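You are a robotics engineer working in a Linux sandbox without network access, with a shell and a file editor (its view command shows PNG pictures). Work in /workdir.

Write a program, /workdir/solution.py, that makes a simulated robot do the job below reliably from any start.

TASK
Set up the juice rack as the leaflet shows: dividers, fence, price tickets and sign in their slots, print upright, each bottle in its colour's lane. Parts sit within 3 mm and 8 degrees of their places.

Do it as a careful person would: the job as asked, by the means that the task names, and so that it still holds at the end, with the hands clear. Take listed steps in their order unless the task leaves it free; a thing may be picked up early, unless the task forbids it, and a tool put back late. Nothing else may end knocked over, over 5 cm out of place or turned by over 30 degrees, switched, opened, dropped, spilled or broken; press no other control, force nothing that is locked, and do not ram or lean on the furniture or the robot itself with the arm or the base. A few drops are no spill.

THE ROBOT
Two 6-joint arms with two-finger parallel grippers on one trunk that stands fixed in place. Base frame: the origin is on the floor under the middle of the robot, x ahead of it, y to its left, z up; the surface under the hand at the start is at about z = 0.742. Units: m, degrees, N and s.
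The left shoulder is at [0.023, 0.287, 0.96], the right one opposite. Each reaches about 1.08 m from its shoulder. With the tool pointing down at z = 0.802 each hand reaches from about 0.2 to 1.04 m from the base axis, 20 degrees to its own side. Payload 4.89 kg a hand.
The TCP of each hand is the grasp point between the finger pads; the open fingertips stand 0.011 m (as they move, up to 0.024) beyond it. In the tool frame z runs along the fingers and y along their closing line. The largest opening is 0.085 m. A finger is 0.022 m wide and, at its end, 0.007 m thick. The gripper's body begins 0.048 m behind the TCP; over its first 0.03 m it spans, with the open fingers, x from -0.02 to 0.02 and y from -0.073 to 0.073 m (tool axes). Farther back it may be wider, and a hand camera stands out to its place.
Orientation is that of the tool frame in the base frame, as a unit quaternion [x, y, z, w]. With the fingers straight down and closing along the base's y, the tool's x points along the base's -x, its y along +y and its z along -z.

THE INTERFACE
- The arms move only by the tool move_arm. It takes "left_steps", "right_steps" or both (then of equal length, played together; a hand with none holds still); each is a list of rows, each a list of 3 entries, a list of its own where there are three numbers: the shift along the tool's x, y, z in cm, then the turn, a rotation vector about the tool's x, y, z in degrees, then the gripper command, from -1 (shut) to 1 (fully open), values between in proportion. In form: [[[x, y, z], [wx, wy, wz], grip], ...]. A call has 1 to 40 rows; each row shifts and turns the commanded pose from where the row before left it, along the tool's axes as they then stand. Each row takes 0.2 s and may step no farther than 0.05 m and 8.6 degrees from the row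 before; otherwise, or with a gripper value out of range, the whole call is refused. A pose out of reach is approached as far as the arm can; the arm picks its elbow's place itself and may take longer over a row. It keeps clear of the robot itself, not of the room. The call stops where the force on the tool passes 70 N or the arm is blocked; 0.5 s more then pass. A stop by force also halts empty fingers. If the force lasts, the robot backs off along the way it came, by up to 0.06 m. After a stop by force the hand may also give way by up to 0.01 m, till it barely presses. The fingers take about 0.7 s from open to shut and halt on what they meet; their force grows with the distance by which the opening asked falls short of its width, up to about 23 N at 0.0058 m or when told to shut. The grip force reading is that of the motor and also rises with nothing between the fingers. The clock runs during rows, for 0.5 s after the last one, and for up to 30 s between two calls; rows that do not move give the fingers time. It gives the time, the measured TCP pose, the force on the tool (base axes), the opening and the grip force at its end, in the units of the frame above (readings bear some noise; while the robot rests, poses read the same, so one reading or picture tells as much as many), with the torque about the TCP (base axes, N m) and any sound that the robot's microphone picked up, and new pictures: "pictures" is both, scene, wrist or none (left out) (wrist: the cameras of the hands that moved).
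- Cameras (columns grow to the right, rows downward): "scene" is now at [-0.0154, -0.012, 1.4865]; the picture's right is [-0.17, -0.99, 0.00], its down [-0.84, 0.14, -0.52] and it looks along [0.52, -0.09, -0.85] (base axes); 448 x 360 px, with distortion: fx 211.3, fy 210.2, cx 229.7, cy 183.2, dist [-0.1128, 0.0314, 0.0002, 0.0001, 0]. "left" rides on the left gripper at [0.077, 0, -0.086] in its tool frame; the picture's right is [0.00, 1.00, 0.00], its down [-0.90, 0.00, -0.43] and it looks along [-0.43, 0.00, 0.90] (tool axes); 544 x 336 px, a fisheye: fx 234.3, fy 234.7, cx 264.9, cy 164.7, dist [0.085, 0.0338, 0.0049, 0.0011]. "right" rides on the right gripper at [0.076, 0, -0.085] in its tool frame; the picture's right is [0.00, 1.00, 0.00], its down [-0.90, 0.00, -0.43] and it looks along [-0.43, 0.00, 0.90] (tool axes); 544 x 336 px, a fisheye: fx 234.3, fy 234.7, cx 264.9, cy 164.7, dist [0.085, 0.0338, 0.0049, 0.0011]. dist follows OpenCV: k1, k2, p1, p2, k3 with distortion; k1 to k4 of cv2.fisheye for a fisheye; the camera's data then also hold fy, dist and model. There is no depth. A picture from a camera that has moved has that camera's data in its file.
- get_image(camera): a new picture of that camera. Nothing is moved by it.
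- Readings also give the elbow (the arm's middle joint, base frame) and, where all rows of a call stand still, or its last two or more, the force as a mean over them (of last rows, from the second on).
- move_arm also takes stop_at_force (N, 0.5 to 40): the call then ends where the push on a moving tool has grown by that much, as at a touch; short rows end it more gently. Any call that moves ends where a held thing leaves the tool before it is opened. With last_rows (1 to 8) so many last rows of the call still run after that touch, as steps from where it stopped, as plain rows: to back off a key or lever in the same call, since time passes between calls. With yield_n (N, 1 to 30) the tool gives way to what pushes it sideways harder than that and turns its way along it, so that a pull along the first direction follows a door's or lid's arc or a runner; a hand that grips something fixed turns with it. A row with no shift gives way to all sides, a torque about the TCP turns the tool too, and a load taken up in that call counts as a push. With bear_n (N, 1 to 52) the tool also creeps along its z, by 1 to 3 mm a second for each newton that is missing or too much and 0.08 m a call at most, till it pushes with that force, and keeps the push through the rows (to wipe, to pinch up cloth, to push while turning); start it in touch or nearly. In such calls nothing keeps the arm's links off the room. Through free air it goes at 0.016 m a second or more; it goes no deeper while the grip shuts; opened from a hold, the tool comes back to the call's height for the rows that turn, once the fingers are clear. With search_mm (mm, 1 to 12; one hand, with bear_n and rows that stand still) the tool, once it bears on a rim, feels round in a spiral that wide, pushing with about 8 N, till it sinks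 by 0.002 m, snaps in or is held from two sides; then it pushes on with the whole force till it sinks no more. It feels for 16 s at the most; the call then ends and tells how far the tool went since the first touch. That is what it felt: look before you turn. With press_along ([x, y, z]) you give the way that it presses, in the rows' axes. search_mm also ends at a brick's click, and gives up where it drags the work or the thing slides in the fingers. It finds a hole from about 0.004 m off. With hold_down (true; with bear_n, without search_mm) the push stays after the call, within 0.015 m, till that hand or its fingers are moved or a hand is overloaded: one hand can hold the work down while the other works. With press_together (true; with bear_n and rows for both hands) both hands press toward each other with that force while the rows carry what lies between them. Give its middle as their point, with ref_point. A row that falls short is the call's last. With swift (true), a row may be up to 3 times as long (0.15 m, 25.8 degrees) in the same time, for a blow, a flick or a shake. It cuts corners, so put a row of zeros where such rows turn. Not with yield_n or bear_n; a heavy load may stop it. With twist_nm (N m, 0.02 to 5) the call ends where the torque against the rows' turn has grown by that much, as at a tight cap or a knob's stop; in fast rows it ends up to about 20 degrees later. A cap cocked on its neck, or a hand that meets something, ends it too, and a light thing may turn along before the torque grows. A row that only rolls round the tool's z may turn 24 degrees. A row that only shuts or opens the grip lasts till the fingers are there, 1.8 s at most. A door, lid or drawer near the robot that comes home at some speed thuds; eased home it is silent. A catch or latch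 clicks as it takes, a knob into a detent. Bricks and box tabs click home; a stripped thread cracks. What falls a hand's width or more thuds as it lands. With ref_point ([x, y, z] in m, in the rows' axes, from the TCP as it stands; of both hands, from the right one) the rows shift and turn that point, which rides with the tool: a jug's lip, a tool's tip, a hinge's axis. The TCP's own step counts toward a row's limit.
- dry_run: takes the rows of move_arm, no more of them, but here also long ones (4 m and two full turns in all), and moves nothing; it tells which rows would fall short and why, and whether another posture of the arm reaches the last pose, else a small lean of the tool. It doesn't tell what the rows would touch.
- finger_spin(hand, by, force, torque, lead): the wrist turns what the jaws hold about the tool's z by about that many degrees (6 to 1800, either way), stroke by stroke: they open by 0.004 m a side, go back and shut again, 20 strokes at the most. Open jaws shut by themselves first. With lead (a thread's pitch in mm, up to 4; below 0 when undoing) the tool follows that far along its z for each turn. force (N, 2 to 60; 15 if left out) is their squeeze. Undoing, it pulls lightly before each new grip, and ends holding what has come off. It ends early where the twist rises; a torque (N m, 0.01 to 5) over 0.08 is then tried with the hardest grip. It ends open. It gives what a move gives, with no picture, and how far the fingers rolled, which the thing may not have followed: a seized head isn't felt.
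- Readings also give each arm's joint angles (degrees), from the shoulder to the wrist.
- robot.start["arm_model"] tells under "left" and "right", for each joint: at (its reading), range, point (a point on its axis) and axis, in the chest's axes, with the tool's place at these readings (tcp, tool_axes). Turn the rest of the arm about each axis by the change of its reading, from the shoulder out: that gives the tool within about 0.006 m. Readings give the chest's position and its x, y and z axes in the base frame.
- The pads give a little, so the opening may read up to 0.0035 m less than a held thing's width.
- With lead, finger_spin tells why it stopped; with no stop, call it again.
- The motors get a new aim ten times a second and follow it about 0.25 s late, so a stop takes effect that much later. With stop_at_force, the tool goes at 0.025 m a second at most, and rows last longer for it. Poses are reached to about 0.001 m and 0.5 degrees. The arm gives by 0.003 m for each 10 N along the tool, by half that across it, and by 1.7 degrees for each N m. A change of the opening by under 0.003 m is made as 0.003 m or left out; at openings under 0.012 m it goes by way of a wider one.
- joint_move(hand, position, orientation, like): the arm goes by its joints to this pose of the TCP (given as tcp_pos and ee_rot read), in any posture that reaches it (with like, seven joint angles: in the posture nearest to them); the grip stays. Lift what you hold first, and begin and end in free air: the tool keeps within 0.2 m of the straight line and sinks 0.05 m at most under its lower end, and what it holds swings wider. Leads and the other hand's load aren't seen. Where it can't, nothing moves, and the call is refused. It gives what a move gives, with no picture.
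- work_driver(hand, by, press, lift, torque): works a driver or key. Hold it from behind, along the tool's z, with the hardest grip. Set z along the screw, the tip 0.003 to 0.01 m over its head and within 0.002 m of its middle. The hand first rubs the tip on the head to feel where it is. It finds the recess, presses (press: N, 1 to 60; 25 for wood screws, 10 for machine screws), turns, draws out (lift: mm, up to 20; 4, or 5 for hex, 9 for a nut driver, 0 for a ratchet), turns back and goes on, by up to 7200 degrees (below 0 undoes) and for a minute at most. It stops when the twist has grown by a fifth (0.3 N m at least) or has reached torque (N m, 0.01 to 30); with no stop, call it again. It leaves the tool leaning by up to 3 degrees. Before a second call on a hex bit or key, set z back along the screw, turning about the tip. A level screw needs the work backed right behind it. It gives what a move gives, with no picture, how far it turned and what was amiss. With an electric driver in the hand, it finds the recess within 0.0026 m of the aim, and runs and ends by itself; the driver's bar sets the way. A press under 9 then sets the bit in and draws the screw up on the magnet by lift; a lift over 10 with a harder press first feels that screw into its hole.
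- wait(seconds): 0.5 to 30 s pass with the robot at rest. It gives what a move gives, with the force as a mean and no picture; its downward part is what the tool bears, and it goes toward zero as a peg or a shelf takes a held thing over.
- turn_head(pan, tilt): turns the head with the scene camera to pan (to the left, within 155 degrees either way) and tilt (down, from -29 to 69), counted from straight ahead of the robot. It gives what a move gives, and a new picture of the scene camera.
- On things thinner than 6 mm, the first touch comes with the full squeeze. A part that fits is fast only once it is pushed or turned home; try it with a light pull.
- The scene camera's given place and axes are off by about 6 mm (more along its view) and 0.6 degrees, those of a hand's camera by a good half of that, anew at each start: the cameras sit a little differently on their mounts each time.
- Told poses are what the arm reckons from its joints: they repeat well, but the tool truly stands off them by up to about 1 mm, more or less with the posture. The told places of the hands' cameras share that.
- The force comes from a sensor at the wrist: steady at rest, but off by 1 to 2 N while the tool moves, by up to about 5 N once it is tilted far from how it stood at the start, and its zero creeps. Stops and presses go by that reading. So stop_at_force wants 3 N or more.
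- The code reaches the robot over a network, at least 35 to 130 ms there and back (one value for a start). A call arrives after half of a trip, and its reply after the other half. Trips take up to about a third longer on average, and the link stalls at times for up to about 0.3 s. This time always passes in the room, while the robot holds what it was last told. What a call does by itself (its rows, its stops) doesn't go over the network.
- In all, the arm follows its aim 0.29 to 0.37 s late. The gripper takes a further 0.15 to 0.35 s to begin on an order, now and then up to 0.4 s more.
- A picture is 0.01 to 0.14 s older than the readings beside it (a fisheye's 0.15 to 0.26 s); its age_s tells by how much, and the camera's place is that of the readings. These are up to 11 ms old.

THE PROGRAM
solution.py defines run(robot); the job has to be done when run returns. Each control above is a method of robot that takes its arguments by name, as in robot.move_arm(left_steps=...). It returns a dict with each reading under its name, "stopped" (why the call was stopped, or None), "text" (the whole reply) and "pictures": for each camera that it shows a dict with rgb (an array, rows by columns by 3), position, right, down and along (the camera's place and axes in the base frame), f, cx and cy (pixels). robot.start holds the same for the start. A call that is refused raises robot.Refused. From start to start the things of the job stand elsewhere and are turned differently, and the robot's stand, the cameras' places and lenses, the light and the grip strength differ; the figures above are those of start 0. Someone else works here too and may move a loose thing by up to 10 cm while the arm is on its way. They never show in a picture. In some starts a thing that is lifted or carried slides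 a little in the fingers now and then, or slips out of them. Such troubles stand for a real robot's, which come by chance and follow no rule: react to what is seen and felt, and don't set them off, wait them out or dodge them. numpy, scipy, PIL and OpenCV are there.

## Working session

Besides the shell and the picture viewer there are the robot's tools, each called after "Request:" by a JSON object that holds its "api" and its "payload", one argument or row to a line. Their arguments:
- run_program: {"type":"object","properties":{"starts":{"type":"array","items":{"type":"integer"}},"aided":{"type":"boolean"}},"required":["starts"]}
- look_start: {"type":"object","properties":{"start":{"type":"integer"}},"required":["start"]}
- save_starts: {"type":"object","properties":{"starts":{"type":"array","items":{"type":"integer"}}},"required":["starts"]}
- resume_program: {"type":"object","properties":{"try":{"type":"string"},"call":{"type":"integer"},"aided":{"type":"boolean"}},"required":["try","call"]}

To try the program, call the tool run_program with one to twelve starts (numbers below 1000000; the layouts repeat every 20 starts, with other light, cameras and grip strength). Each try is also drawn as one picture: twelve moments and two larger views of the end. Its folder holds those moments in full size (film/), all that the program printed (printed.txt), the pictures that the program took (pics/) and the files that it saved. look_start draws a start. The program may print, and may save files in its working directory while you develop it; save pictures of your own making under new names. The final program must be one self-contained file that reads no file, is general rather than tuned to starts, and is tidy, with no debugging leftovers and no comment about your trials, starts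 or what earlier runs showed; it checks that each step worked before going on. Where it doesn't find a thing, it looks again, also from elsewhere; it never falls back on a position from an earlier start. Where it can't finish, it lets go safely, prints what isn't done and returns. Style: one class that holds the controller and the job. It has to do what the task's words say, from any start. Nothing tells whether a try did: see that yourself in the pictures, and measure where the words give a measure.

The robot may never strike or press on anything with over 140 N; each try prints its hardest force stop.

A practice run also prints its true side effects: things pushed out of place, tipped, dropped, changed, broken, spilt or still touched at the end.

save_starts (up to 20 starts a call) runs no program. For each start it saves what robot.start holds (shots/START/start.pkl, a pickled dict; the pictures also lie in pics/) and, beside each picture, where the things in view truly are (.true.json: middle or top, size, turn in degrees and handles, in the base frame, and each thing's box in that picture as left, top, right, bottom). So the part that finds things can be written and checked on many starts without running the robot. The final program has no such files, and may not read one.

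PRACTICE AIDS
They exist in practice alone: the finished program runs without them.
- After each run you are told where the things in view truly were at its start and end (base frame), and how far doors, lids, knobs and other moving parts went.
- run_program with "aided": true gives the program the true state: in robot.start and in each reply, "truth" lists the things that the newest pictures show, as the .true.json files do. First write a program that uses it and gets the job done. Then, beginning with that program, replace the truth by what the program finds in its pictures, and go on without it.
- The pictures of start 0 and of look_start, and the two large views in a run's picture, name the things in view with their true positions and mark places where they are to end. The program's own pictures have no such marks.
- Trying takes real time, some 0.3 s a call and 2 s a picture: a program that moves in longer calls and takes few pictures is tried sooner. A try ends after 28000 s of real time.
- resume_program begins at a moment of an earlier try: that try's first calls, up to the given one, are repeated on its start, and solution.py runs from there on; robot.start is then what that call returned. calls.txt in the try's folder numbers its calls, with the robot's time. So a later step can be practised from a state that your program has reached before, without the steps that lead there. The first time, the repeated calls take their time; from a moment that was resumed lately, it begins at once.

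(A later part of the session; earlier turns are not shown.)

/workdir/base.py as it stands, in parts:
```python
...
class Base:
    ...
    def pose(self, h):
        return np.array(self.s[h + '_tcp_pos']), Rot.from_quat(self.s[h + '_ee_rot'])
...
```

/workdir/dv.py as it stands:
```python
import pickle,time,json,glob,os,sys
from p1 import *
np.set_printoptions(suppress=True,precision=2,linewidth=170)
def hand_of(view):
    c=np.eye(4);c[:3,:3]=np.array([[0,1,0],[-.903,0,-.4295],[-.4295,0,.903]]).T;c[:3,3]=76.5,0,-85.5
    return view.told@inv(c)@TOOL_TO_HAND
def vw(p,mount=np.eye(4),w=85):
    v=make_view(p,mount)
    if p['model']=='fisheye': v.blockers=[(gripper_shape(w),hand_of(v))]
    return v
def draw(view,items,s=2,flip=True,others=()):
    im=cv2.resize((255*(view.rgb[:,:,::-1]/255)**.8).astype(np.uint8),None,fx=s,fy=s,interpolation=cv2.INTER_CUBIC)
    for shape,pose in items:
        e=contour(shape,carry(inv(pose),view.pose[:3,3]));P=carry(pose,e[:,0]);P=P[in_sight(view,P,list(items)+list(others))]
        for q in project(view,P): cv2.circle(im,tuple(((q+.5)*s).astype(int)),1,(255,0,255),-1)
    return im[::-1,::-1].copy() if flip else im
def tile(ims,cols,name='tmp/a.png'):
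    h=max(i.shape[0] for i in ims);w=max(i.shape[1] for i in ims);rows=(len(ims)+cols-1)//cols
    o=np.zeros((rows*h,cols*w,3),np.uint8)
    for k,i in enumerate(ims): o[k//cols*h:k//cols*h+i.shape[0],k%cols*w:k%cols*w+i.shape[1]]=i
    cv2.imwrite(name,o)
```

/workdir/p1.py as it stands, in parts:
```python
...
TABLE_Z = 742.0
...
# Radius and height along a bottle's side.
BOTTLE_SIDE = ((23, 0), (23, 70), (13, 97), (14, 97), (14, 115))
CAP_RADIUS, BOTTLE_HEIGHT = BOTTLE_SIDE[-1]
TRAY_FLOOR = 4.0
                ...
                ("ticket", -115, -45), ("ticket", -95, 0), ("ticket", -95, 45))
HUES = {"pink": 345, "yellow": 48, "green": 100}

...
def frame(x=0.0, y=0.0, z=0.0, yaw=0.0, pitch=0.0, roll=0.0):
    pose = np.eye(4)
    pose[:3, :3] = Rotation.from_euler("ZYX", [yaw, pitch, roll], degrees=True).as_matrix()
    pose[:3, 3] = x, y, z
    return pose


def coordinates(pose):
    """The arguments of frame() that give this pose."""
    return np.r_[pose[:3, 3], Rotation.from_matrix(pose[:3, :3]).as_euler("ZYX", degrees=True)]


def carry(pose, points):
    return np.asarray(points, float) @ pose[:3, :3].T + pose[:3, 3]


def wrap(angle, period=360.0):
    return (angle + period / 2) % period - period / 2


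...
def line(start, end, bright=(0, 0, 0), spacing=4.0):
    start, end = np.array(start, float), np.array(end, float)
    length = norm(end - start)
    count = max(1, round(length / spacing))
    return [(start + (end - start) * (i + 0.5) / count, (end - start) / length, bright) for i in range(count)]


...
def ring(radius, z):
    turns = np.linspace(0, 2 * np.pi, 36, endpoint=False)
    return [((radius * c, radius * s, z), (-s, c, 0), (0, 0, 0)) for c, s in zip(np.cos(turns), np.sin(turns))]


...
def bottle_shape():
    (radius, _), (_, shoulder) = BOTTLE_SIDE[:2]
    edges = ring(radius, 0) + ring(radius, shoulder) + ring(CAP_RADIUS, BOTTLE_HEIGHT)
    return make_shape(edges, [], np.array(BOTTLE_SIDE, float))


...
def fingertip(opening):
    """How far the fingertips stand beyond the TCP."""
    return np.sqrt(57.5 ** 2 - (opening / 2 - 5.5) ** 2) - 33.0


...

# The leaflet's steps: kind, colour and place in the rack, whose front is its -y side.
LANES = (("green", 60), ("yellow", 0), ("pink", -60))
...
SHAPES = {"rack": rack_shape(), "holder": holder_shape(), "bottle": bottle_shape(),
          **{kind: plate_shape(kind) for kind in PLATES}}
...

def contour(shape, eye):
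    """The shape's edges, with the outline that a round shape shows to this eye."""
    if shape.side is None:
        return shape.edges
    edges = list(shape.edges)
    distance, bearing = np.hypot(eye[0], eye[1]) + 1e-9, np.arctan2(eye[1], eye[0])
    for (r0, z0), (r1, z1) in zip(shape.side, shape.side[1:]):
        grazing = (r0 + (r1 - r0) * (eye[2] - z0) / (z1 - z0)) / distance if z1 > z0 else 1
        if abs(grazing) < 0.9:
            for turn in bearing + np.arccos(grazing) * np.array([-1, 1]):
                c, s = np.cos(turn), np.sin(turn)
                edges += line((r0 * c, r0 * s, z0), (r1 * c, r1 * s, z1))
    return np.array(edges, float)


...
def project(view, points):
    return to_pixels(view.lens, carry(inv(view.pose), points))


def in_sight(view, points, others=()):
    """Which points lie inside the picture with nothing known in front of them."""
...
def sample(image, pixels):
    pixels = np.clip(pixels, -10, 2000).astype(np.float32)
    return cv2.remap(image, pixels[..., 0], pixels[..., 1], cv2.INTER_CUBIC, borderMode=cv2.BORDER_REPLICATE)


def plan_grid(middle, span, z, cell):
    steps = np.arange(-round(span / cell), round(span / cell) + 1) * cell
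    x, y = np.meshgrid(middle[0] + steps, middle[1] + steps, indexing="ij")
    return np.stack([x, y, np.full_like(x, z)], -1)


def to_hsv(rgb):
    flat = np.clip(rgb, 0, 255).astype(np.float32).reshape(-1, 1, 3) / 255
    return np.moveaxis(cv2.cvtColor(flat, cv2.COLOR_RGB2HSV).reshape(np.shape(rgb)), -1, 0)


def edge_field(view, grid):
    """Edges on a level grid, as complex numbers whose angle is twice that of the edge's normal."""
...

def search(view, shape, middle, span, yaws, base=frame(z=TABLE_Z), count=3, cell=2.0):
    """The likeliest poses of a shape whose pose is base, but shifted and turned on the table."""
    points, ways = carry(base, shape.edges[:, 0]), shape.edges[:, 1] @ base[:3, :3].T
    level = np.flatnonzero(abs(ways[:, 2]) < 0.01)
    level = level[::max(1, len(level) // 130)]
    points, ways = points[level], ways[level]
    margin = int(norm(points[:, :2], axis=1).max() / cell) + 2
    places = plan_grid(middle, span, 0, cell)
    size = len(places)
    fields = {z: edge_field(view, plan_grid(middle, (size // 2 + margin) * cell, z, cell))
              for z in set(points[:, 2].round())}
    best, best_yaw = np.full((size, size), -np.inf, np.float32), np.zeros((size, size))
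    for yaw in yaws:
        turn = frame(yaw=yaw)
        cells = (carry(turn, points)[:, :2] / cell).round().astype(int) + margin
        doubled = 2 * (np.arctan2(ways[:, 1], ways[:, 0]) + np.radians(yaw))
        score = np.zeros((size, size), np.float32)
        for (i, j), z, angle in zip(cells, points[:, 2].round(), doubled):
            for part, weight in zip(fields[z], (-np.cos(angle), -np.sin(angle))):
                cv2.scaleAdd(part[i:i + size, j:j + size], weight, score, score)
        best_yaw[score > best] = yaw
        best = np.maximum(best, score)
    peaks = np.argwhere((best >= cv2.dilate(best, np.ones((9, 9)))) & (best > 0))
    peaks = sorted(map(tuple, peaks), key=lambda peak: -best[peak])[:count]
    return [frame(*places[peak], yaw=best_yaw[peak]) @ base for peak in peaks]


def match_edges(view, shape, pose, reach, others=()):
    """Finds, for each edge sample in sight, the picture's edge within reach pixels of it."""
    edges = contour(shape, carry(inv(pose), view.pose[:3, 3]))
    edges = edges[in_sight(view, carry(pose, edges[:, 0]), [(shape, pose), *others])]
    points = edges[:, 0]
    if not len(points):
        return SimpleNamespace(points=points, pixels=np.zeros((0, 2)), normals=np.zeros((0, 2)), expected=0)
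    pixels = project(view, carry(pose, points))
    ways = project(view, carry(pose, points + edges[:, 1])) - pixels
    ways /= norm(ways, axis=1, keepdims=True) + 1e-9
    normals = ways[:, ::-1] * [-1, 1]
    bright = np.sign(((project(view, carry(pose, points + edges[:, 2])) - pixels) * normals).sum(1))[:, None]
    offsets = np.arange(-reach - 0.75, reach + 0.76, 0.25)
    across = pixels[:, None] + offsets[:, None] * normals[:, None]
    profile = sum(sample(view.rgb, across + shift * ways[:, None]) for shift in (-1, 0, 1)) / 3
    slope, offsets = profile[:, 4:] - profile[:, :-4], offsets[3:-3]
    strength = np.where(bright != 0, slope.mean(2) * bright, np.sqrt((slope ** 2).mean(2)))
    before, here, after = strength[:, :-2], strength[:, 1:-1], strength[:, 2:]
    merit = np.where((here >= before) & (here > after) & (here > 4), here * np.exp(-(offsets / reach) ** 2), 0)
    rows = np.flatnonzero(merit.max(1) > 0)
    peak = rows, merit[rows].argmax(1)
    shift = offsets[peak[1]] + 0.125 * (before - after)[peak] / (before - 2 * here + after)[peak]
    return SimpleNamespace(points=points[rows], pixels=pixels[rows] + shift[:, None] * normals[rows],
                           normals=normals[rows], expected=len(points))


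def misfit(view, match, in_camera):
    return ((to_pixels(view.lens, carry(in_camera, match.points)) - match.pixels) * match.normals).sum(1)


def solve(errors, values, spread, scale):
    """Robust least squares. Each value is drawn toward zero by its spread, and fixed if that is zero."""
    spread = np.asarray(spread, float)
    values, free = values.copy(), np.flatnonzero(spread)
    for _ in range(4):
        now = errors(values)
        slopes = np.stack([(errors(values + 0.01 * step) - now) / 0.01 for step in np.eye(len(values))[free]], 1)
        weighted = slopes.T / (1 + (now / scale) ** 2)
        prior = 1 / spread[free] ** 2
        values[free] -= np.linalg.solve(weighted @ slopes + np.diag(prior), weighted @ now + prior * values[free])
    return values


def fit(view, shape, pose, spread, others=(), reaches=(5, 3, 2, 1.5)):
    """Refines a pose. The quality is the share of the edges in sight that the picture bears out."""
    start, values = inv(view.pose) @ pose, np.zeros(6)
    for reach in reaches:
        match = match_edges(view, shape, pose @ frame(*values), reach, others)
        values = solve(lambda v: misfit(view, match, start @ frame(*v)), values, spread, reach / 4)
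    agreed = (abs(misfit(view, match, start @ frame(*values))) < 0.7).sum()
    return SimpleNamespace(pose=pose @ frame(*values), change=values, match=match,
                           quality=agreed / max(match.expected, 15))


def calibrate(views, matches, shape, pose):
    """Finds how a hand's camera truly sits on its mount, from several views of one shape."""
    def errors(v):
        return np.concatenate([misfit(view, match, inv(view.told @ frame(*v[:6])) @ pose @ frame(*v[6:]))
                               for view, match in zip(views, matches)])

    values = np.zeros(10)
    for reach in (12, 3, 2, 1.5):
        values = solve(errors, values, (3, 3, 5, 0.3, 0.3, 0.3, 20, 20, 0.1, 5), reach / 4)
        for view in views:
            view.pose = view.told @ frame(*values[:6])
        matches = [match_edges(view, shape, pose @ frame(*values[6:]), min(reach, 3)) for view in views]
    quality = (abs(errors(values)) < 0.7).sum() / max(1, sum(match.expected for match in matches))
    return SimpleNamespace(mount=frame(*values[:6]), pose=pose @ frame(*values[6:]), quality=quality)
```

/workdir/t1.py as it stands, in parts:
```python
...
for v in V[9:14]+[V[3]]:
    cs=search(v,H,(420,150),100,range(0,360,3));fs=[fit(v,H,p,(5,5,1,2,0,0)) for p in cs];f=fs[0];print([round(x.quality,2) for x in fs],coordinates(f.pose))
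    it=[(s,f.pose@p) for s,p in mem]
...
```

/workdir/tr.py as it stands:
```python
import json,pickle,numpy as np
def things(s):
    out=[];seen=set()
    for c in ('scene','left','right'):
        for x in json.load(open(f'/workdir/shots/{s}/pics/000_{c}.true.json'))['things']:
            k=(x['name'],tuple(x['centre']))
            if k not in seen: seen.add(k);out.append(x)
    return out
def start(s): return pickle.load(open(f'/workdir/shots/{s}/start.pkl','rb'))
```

View /workdir/tmp/a.png

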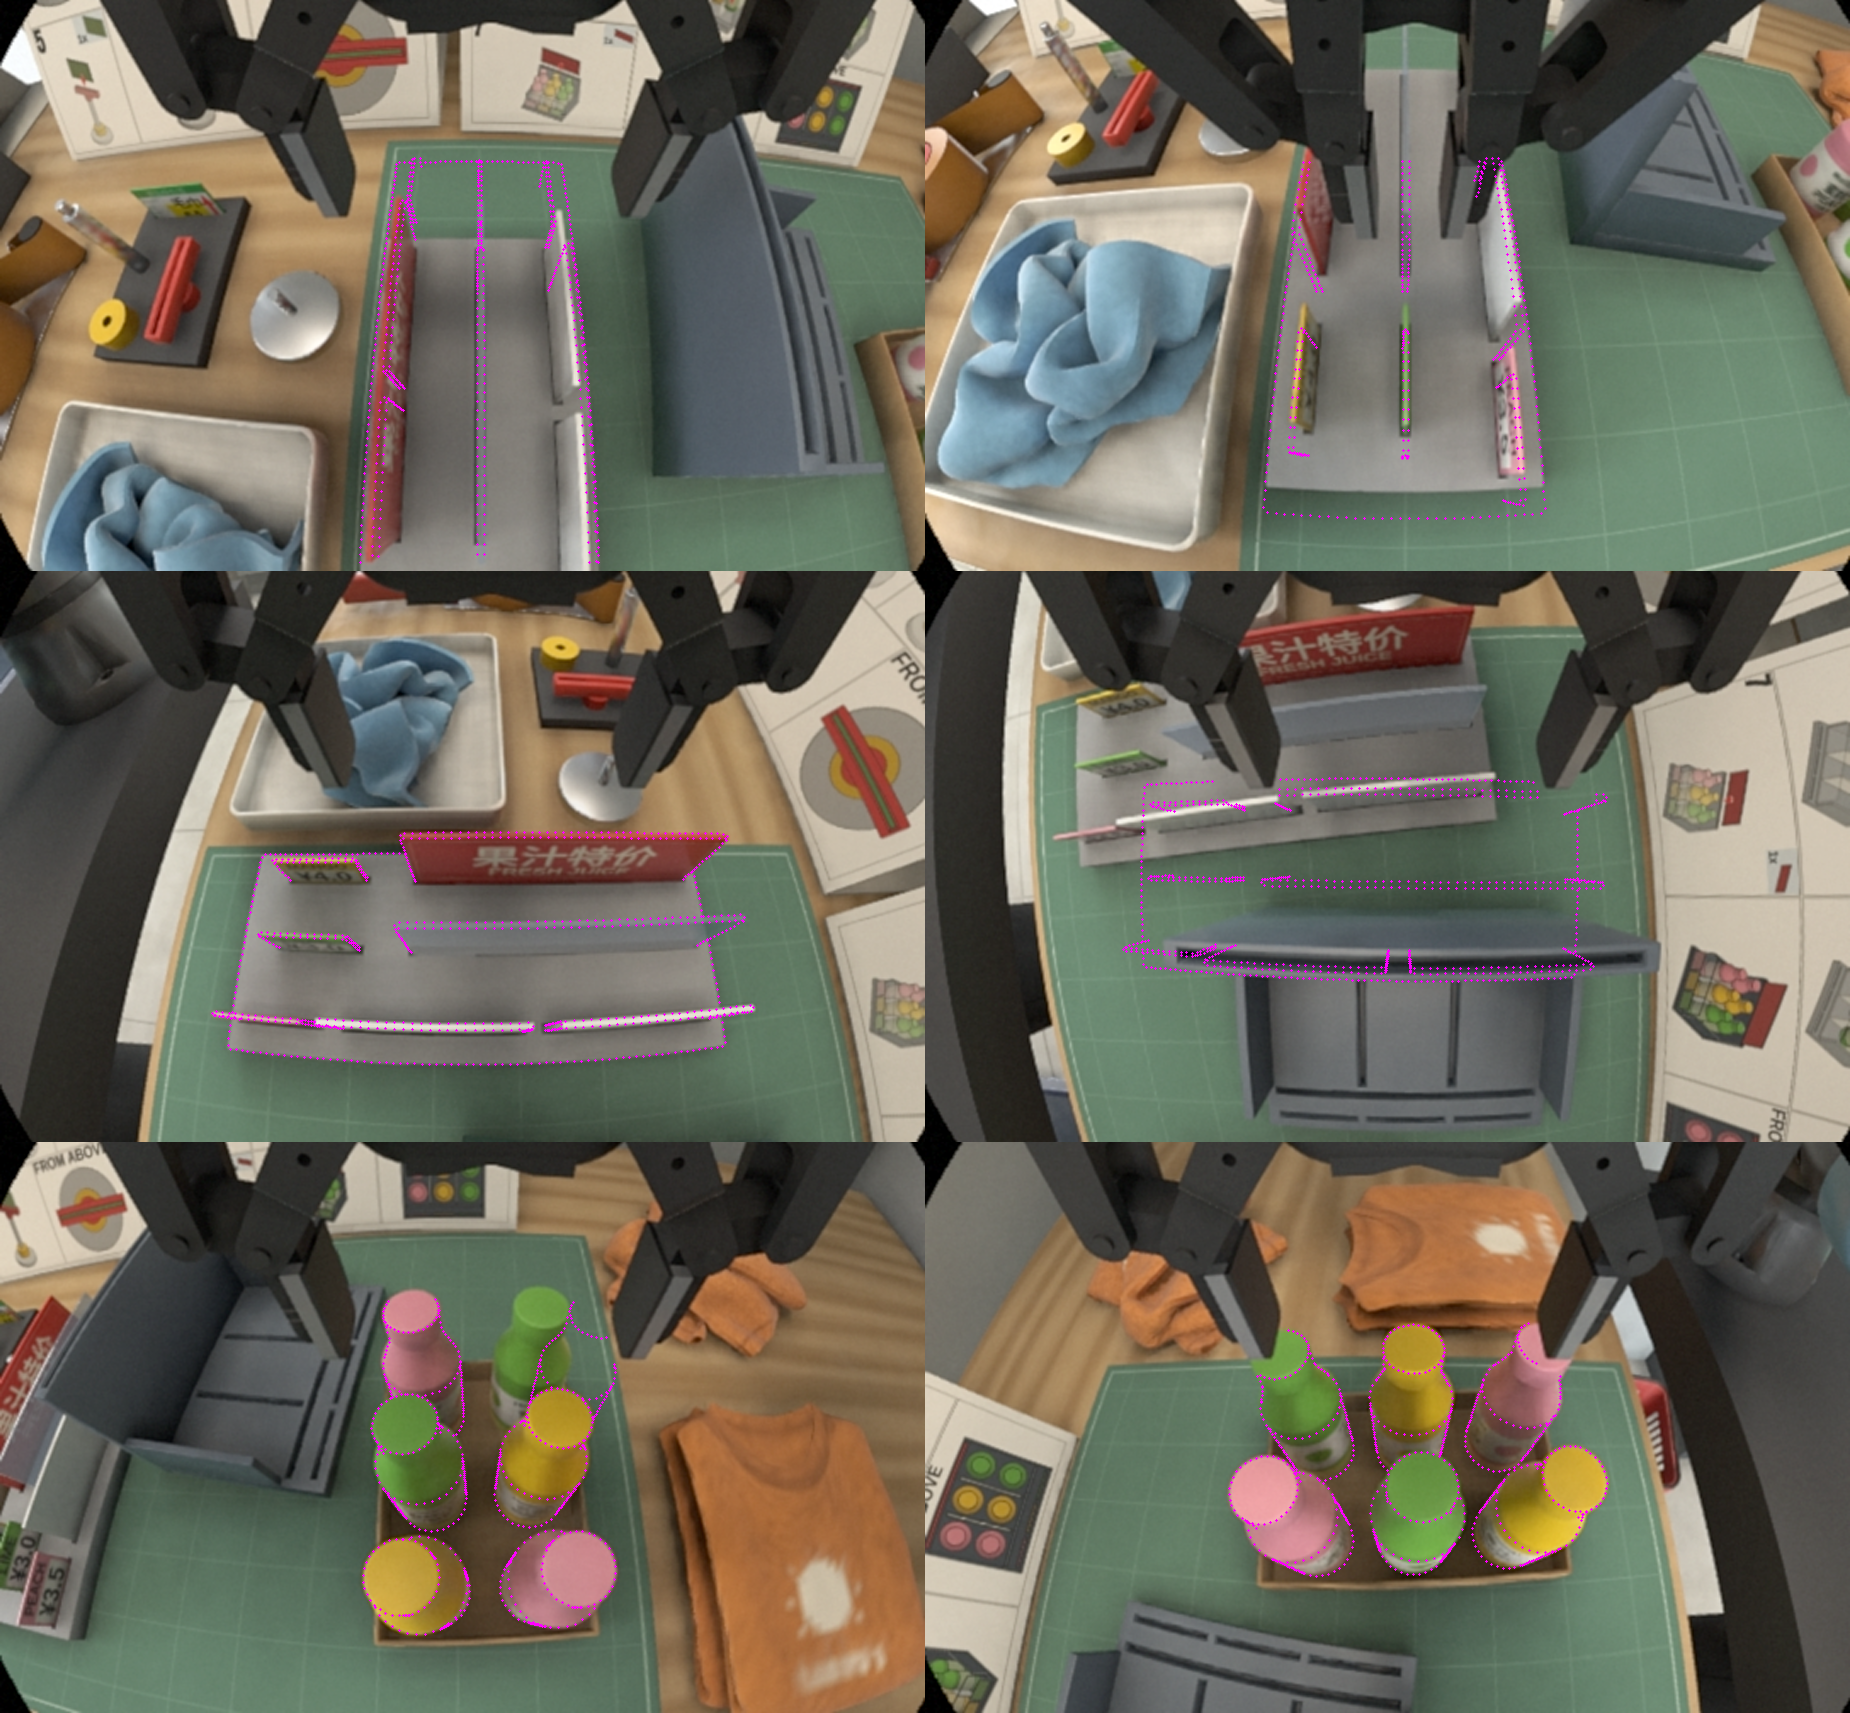

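```bash
cd /workdir; python3 - <<'E'
s=open('p1.py').read()
s=s.replace('''normals=np.zeros((0, 2)), expected=0)''','''normals=np.zeros((0, 2)), found=np.zeros(0, bool))''')
s=s.replace('''    rows = np.flatnonzero(merit.max(1) > 0)
    peak = rows, merit[rows].argmax(1)
''','''    found = merit.max(1) > 0
    peak = np.flatnonzero(found), merit[found].argmax(1)
''')
s=s.replace('''    return SimpleNamespace(points=points[rows], pixels=pixels[rows] + shift[:, None] * normals[rows],
                           normals=normals[rows], expected=len(points))
''','''    pixels[found] += shift[:, None] * normals[found]
    return SimpleNamespace(points=points, pixels=pixels, normals=normals, found=found)
''')
s=s.replace('''def solve(errors, values, spread, scale):''','''def agreement(view, match, in_camera):
    """The share of the edges that the picture bears out, for the direction in which it is least."""
    errors = misfit(view, match, in_camera)
    slopes = np.stack([misfit(view, match, in_camera @ frame(*step)) - errors for step in np.eye(3)], 1)
    agreed = slopes[match.found & (abs(errors) < 0.7)]
    whole = slopes.T @ slopes
    return np.linalg.eigvals(np.linalg.solve(whole + 0.1 * np.eye(3), agreed.T @ agreed)).real.min()


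def solve(errors, used, values, spread, scale):''')
s=s.replace("weighted = slopes.T / (1","weighted = slopes.T * used / (1")
s=s.replace("start @ frame(*v)), values, spread, reach / 4)","start @ frame(*v)), match.found, values, spread, reach / 4)")
s=s.replace('''    agreed = (abs(misfit(view, match, start @ frame(*values))) < 0.7).sum()
''','')
s=s.replace("quality=agreed / max(match.expected, 15))","quality=agreement(view, match, start @ frame(*values)))")
s=s.replace('''        values = solve(errors, values, (3, 3, 5, 0.3, 0.3, 0.3, 20, 20, 0.1, 5), reach / 4)''','''        found = np.concatenate([match.found for match in matches])
        values = solve(errors, found, values, (3, 3, 5, 0.3, 0.3, 0.3, 20, 20, 0.1, 5), reach / 4)''')
s=s.replace('''    quality = (abs(errors(values)) < 0.7).sum() / max(1, sum(match.expected for match in matches))
    return SimpleNamespace(mount=frame(*values[:6]), pose=pose @ frame(*values[6:]), quality=quality)''','''    pose = pose @ frame(*values[6:])
    quality = min(agreement(view, match, inv(view.pose) @ pose) for view, match in zip(views, matches))
    return SimpleNamespace(mount=frame(*values[:6]), pose=pose, quality=quality)''')
open('p1.py','w').write(s)
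E
sed -i 's/range(0,360,3));fs/range(0,360,2),count=8);fs/' t1.py; python3 t1.py | sed 's/np.float64//g' | grep -v '^    '
cat > t2.py <<'E'
from dv import *
from scipy.optimize import minimize
L=pickle.load(open('runs/004_start0/log.pkl','rb'));mL=np.load('tmp/mountL.npy')
V=[vw(L[i][2]['pictures']['left'],mL) for i in (0,4,5,6,8,15,16)]
L=pickle.load(open('runs/003_start0/log.pkl','rb'));mR=frame(1.78,-1.4,-8.0,.07,.05,-.08)
V+=[vw(L[i][2]['pictures']['right'],mR) for i in (9,11,13,14,15)]
P=[frame(*p,746) for p in ((458,-160),(335,-230),(398,-228),(332,-164),(461,-225),(395,-162))]
B=SHAPES['bottle'];it=[(B,p) for p in P]
F=[(v,f.pose,[x for x in it if x[1] is not p]) for v in V for p in P for f in [fit(v,B,p,(3,3,0,0,0,0),[x for x in it if x[1] is not p])] if f.quality>.4]
print(len(F))
zs=np.arange(-4,120,.5);rs=np.arange(10,26,.25)
acc=np.zeros(len(zs)-1);cnt=acc*0
for v,p,o in F:
    eye=carry(inv(p),v.pose[:3,3]);b=np.arctan2(eye[1],eye[0])
    if np.hypot(*eye[:2])<80: continue
    for t in b+np.array([-.5,-.25,0,.25,.5]):
        r=np.interp(zs,B.side[:,1],B.side[:,0]);Q=carry(p,np.c_[r*np.cos(t),r*np.sin(t),zs]);ok=in_sight(v,Q,o)
        c=sample(v.rgb,project(v,Q)[None])[0];acc+=norm(np.diff(c,axis=0),axis=1)*ok[1:];cnt+=ok[1:]
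a=acc/np.maximum(cnt,1);print([(float(zs[i]+.25),round(float(a[i]),1)) for i in range(3,len(a)-3) if a[i]==a[i-3:i+4].max()])
for z in (10,30,50,60,66,72,80,90,94,100,105,110):
    acc=np.zeros(len(rs)-1)
    for v,p,o in F:
        eye=carry(inv(p),v.pose[:3,3]);b=np.arctan2(eye[1],eye[0]);r0=np.interp(z,B.side[:,1],B.side[:,0]);k=np.interp(z+.5,B.side[:,1],B.side[:,0])-np.interp(z-.5,B.side[:,1],B.side[:,0])
        if np.hypot(*eye[:2])<100: continue
        for t in b+np.array([-1,1])*np.arccos((r0+k*(eye[2]-z))/np.hypot(*eye[:2])):
            Q=carry(p,np.c_[rs*np.cos(t),rs*np.sin(t),rs*0+z]);ok=in_sight(v,Q,o)
            acc+=norm(np.diff(sample(v.rgb,project(v,Q)[None])[0],axis=0),axis=1)*ok.all()
    print(z,rs[acc.argmax()]+.125,round(r0,1),end='; ')
E
python3 t2.py
```

```text
[(0.87), (0.12), (0.06)] [500.67 -25.92 741.13  -6.58  -0.01  -0.14] 0.24 0.1
[(0.75), (0.19), (0.09)] [501.14 -18.23 741.15  -6.46  -0.1   -0.1 ] 0.31 0.08
[(0.66), (0.09), (0.13)] [500.88 -18.07 741.54  -6.53  -0.08   0.09] 0.23 0.09
[(0.83), (0.25), (0.18)] [501.44 -19.01 739.28  -6.39  -0.17   0.06] 0.41 0.16
[(0.85), (0.23), (0.02)] [499.75 -26.07 740.06  -6.45   0.07  -0.25] 0.44 0.12
[(0.87), (0.18), (0.48)] [500.93 -26.04 742.9   -6.63   0.01  -0.24] 0.43 0.14
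[(0.78), (0.08), (0.24)] [492.63 -25.15 741.    -6.5    0.19   0.03] 0.42 0.17
[(0.88), (0.27), (0.16)] [492.35 -24.47 739.22  -6.47   0.21  -0.06] 0.23 0.09
[(0.91), (0.28), (0.26)] [492.53 -17.57 740.72  -6.51   0.26   0.2 ] 0.23 0.08
[0, 1, 6] [ 3.44 -3.19 -2.57  0.39  0.04 -0.01] [497.08 -21.65 742.    -6.85   0.     0.  ] 0.7448043997114482
[0, 1, 6, 8] [ 2.9  -2.92 -2.74  0.35  0.18  0.07] [496.95 -21.62 742.    -6.75   0.     0.  ] 0.7458774705667369
[2, 5, 7] [ 2.69 -2.97 -2.8   0.19  0.29  0.09] [496.96 -21.54 742.06  -6.63   0.     0.  ] 0.5636666890735815
[1, 6] [ 2.97 -3.23 -2.6   0.05  0.2  -0.03] [496.88 -21.67 742.    -6.45   0.     0.  ] 0.7488078256157098
[0, 1, 2, 3, 4, 5, 6, 7, 8] [ 2.66 -3.   -2.83  0.09  0.29  0.04] [496.9  -21.67 742.18  -6.5    0.     0.  ] 0.5592632396254422
[ 0.14  0.12 -0.04 -0.03  0.    0.  ] 0.8825192566761243
[-0.15 -0.2   0.17  0.04  0.    0.  ] 0.7429487546623313
[-0.1  -0.05  0.49 -0.08  0.    0.  ] 0.664260106801407
[ 0.12 -0.13 -0.06  0.06  0.    0.  ] 0.8242526211411745
[-0.22 -0.18 -0.13 -0.01  0.    0.  ] 0.8641717098398044
[0.25 0.   0.1  0.01 0.   0.  ] 0.8626578589960513
[ 0.1   0.08 -0.18  0.05  0.    0.  ] 0.7635315219136354
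[-0.06  0.   -0.19 -0.03  0.    0.  ] 0.8829695807198471
[-0.21  0.09 -0.2  -0.01  0.    0.  ] 0.9077167290280349
[(0.86), (0.18), (0.12), (0.21), (0.35), (0.06), (0.12), (0.12)] [418.69 170.72 741.82  -0.04   0.     0.  ]
[(0.77), (0.19), (0.07), (0.17), (0.22), (0.04), (0.13), (0.09)] [418.58 170.21 741.72  -0.04   0.     0.  ]
[(0.3), (0.14), (0.87), (0.23), (0.06), (0.05), (0.07), (0.1)] [488.74 170.36 741.61 179.98   0.     0.  ]
[(0.1), (0.12), (0.28), (0.31), (0.23), (0.23), (0.08), (0.06)] [406.85 170.3  741.33  -0.08   0.     0.  ]
[(0.85), (0.15), (0.23), (0.16), (0.13), (0.19), (0.15), (0.19)] [418.22 170.78 741.39  -0.01   0.     0.  ]
[(0.05), (0.12), (0.1), (0.14), (0.12), (0.08), (0.78), (0.05)] [470.49  78.37 739.86  -6.46   0.     0.  ]
[ 331.9  -163.94  747.08] 0.79;[ 334.46 -229.28  746.86] 0.84;[ 396.64 -226.87  746.78] 0.52;[ 394.2  -161.42  746.64] 0.53;[ 456.61 -159.08  746.58] 0.34;[ 454.07 -252.23  746.08] 0.05;[ 314.59 -336.72  746.49] 0.15;[ 459.27 -224.29  746.07] 0.27;[ 418.26 -244.06  746.21] 0.21;[ 344.17 -255.58  745.96] 0.17;
[ 457.1  -158.5   747.05] 0.58;[ 332.53 -163.3   746.96] 0.47;[ 394.73 -160.65  747.01] 0.6;[ 397.32 -225.93  746.87] 0.37;[ 459.69 -223.85  746.37] 0.32;[ 333.73 -230.68  746.66] 0.23;[ 393.43 -314.59  746.12] 0.12;[ 350.58 -150.93  746.03] 0.08;[ 310.33 -171.74  746.44] 0.12;[ 278.74 -201.8   746.3 ] 0.14;
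24
[(5.25, 3.5), (15.25, 5.0), (22.75, 6.1), (30.25, 3.7), (32.75, 3.5), (36.25, 3.5), (41.25, 2.4), (49.25, 4.8), (53.75, 5.1), (58.75, 9.5), (66.25, 1.1), (73.75, 7.9), (80.25, 1.1), (84.25, 1.2), (88.75, 2.1), (90.75, 1.5), (96.25, 2.8), (100.75, 4.4), (114.75, 15.9)]
10 22.875 23.0; 30 23.125 23.0; 50 23.125 23.0; 60 23.375 23.0; 66 22.875 23.0; 72 23.625 22.3; 80 20.625 19.3; 90 15.625 15.6; 94 15.375 14.1; 100 14.125 14.0; 105 14.375 14.0; 110 14.125 14.0; 
```

```bash
cd /workdir; python3 - <<'E'
s=open('p1.py').read()
s=s.replace("((23, 0), (23, 70), (13, 97), (14, 97), (14, 115))","((23, 0), (23, 74), (12.5, 100), (14, 100), (14, 115))\nLABEL_HEIGHTS = (15, 58.7)")
s=s.replace("edges = ring(radius, 0) + ring(radius, shoulder) + ring(CAP_RADIUS, BOTTLE_HEIGHT)","edges = sum((ring(radius, z) for z in (0, *LABEL_HEIGHTS, shoulder)), ring(CAP_RADIUS, BOTTLE_HEIGHT))")
a=s.index('def search(');b=s.index('def match_edges')
s=s[:a]+'''def search(view, shape, middle, span, yaws, base=frame(z=TABLE_Z), count=4, cell=2.0):
    """The likeliest poses of a shape whose pose is base, but shifted and turned on the table."""
    points, ways = carry(base, shape.edges[:, 0]), shape.edges[:, 1] @ base[:3, :3].T
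    level, lengthwise = abs(ways[:, 2]) < 0.01, abs(ways[:, 0]) > abs(ways[:, 1])
    groups = [np.flatnonzero(level & (lengthwise == which)) for which in (True, False)]
    groups = [group[::max(1, len(group) // 80)] for group in groups]
    weights = np.concatenate([np.full(len(group), 1 / len(group)) for group in groups])
    points, ways = points[np.concatenate(groups)], ways[np.concatenate(groups)]
    margin = int(norm(points[:, :2], axis=1).max() / cell) + 2
    places = plan_grid(middle, span, 0, cell)
    size = len(places)
    fields = {z: edge_field(view, plan_grid(middle, (size // 2 + margin) * cell, z, cell))
              for z in set(points[:, 2].round())}
    best, best_yaw = np.full((size, size), -np.inf, np.float32), np.zeros((size, size))
    for yaw in yaws:
        cells = (carry(frame(yaw=yaw), points)[:, :2] / cell).round().astype(int) + margin
        doubled = 2 * (np.arctan2(ways[:, 1], ways[:, 0]) + np.radians(yaw))
        score = np.zeros((size, size), np.float32)
        for (i, j), z, angle, weight in zip(cells, points[:, 2].round(), doubled, weights):
            for part, share in zip(fields[z], (-np.cos(angle), -np.sin(angle))):
                cv2.scaleAdd(part[i:i + size, j:j + size], weight * share, score, score)
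        best_yaw[score > best] = yaw
        best = np.maximum(best, score)
    peaks = np.argwhere((best >= cv2.dilate(best, np.ones((7, 7)))) & (best > 0))
    peaks = sorted(map(tuple, peaks), key=lambda peak: -best[peak])[:count]
    return [frame(*places[peak], yaw=best_yaw[peak]) @ base for peak in peaks]


'''+s[b:]
s+='''

def find_mat(view):
    """The middle of the green mat on which the job stands."""
    grid = plan_grid((550, 0), 550, TABLE_Z, 5)
    hue, saturation, _ = to_hsv(sample(view.rgb, project(view, grid)))
    green = (abs(hue - 135) < 40) & (saturation > 0.18) & in_sight(view, grid.reshape(-1, 3)).reshape(hue.shape)
    green = cv2.morphologyEx(green.astype(np.uint8), cv2.MORPH_OPEN, np.ones((2, 2)))
    covered = cv2.boxFilter(green.astype(np.float32), -1, (MAT_SIZE[1] // 5, MAT_SIZE[0] // 5),
                            borderType=cv2.BORDER_CONSTANT)
    return grid[covered > 0.99 * covered.max()].mean(0) if covered.max() > 0.08 else None


def colour_at(view, points):
    """The juice colour that most of these points show, if there is one."""
    points = points[in_sight(view, points)]
    if len(points) < 3:
        return None
    hue, saturation, _ = to_hsv(sample(view.rgb, project(view, points)[None]))
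    for colour, (middle, width, least) in HUES.items():
        if np.mean((abs(wrap(hue - middle)) < width) & (saturation > least)) > 0.6:
            return colour
    return None


def bottle_colour(view, pose):
    return colour_at(view, carry(pose, [edge[0] for z in (85, 100, BOTTLE_HEIGHT) for edge in ring(10, z)[::4]]))


def find(view, shape, middle, span, others=()):
    """The best fit of a shape that stands anywhere within span of the middle."""
    guesses = search(view, shape, middle, span, range(0, 360, 2))
    fits = [fit(view, shape, guess @ frame(yaw=yaw), (8, 8, 5, 3, 0, 0), others)
            for guess in guesses for yaw in (0, 180)]
    return max(fits, key=lambda result: result.quality, default=None)


def find_bottles(view, middle, span):
    """(colour, pose) of the bottles that stand within span of the middle."""
    shape = SHAPES["bottle"]
    guesses = search(view, shape, middle, span, [0], frame(z=TABLE_Z + TRAY_FLOOR), count=120)
    fits = [fit(view, shape, guess, (4, 4, 2, 0, 0, 0), reaches=(3, 2, 1.5))
            for guess in guesses if bottle_colour(view, guess)]
    bottles = []
    for result in sorted(fits, key=lambda result: -result.quality):
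        if all(norm((result.pose - pose)[:2, 3]) > 44 for _, pose in bottles):
            result = fit(view, shape, result.pose, (4, 4, 2, 0, 0, 0), [(shape, pose) for _, pose in bottles], (2, 1.5))
            colour = bottle_colour(view, result.pose)
            if colour and result.quality > 0.3:
                bottles.append((colour, result.pose))
    return bottles
'''
s=s.replace('HUES = {"pink": 345, "yellow": 48, "green": 100}','''# Middle and half width of the hue, and least saturation.
HUES = {"pink": (345, 28, 0.15), "yellow": (51, 13, 0.45), "green": (98, 26, 0.35)}
MAT_SIZE = (400, 550)''')
s=s.replace('''# The leaflet's steps''','''def gripper_points(opening):
    """Points on the outside of a gripper and its camera."""
    tip, gap = -fingertip(opening), opening / 2
    crank = np.radians(33.3) - np.arcsin((gap - 5.5) / 57.5)
    elbow = 37.6 + 31.7 * np.cos(crank), 82 - 31.7 * np.sin(crank)
    side = [(11, gap, tip), (11, gap + 7, tip), (8, gap + 12, tip + 5), (8, gap + 12, tip + 36),
            (13.5, gap + 17, tip + 43), (13.5, gap + 30, tip + 45), (13.5, *elbow), (13.5, elbow[0], elbow[1] + 5)]
    outline = np.array([edge[0] for a, b in zip(side, side[1:]) for edge in line(a, b)] + side)
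    fingers = [outline * (x, y, 1) for x in (-1, 0, 1) for y in (-1, 1)]
    fittings = [(x, y, z) for x in (-98, -80, -62, 35, 55) for y in (-15, 15) for z in (83, 115)]
    return np.vstack([*fingers, fittings, [edge[0] for edge in ring(38, 100)]])


# The leaflet's steps''')
s=s.replace('''def contour(shape, eye):''','''def clearance(points, things):
    """The least distance from the points to the (shape, pose) things, below zero inside one."""
    least = np.inf
    for shape, pose in things:
        local = carry(inv(pose), points)
        for box in shape.boxes:
            beyond = np.maximum(box[0::2] - local, local - box[1::2])
            least = min(least, (norm(beyond.clip(0), axis=1) + beyond.max(1).clip(None, 0)).min())
        if shape.side is not None:
            radii, heights = shape.side.T
            beside = norm(local[:, :2], axis=1) - np.interp(local[:, 2], heights, radii)
            least = min(least, np.max([beside, local[:, 2] - heights[-1], -local[:, 2]], axis=0).min())
    return least


def contour(shape, eye):''')
open('p1.py','w').write(s)
E
cat > t3.py <<'E'
from dv import *
from tr import *
ims=[]
for s in range(20):
    d=start(s);t=things(s);g=lambda n:[x for x in t if n in x['name']]
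    v=vw(d['pictures']['scene']);m=find_mat(v);r=g('juice rack')[0];rp=frame(*np.array(r['centre'][:2])*1000,742,r['yaw'])
    f=find(v,SHAPES['rack'],m,250)
    dv=[frame(*np.array(x['centre'][:2])*1000,746,x['yaw']) for x in g('divider')]
    cl=[[round(clearance(carry(p@frame(z=58+24-dep),gripper_points(14)),[(SHAPES['rack'],rp)])) for dep in (20,10)] for p in dv]
    vr=vw(d['pictures']['right']);bs=find_bottles(vr,m+(0,-150,0),250)
    print(s,m[:2].round(),'rack-mat',(rp[:2,3]-m[:2]).round(),'scene fit',coordinates(inv(rp)@f.pose)[:4].round(),round(f.quality,2),cl,''.join(c[0] for c,p in bs))
    gr=plan_grid(m+(330,-100,0),150,742,1)[::-1,::-1];ims.append(sample(v.rgb,project(v,gr)).clip(0,255).astype(np.uint8)[100:,:,::-1])
tile(ims,5)
E
python3 t3.py
```

```text
0 [421. -34.] rack-mat [76. 12.] scene fit [ 0. -2.  6. -0.] 0.59 [[7, 12], [3, 6]] yggp
1 [440. -30.] rack-mat [-55.   0.] scene fit [11.  7. 11.  1.] 0.68 [[48, 50], [8, 13]] gp
2 [409. -32.] rack-mat [130.   7.] scene fit [-3. 11.  4. -1.] 0.52 [[35, 37], [40, 41]] 
3 [537. -76.] rack-mat [-85. -11.] scene fit [-3. -3.  6.  0.] 0.41 [[40, 47], [-2, -2]] pg
4 [463.  32.] rack-mat [120. -31.] scene fit [12.  0.  6.  0.] 0.52 [[60, 66], [46, 53]] pygg
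5 [466. -10.] rack-mat [-26. -22.] scene fit [-3.  9. -1.  0.] 0.65 [[46, 49], [13, 18]] pyygpg
6 [530. -56.] rack-mat [-41. -53.] scene fit [ 8. 10. -0.  1.] 0.57 [[64, 65], [36, 39]] yyppgg
7 [472.  38.] rack-mat [ 20. -38.] scene fit [-6.  4. -4. -1.] 0.77 [[12, 12], [41, 47]] g
8 [460.  88.] rack-mat [-89. -20.] scene fit [ 5. -9.  2.  0.] 0.55 [[85, 89], [28, 28]] gypg
9 [ 426. -130.] rack-mat [24. 13.] scene fit [3. 3. 3. 1.] 0.77 [[-2, -2], [30, 30]] pypgg
10 [633. -31.] rack-mat [19. 15.] scene fit [-1. -1.  2.  0.] 0.5 [[59, 65], [45, 52]] ypygpg
11 [421. -29.] rack-mat [89. 28.] scene fit [ 2. -5. 20. -0.] 0.6 [[42, 49], [51, 57]] gp
12 [526. -65.] rack-mat [ 59. -11.] scene fit [5. 3. 3. 0.] 0.42 [[-5, -2], [27, 31]] yggppy
13 [430. -23.] rack-mat [ 34. -30.] scene fit [ 3.  2. -8. -0.] 0.57 [[67, 72], [77, 82]] ypgg
14 [416. -15.] rack-mat [ 77. -25.] scene fit [-2.  5. -7.  0.] 0.65 [[17, 22], [5, 10]] 
15 [506. -30.] rack-mat [-147.   10.] scene fit [11.  1. 10.  1.] 0.68 [[38, 41], [9, 14]] 
16 [488. -70.] rack-mat [ 20. -11.] scene fit [-2. 12. -1. -0.] 0.47 [[-6, -4], [28, 32]] ypgygp
17 [470. -75.] rack-mat [108.  -3.] scene fit [ 5. -8.  8.  0.] 0.42 [[34, 42], [75, 80]] pyggpy
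18 [548.  21.] rack-mat [-152.    2.] scene fit [-11.  -1.   5.   0.] 0.55 [[90, 94], [54, 60]] gp
19 [465. -72.] rack-mat [ 85. -14.] scene fit [ 6. -2. -3. -1.] 0.44 [[60, 65], [58, 64]] gpyg
```

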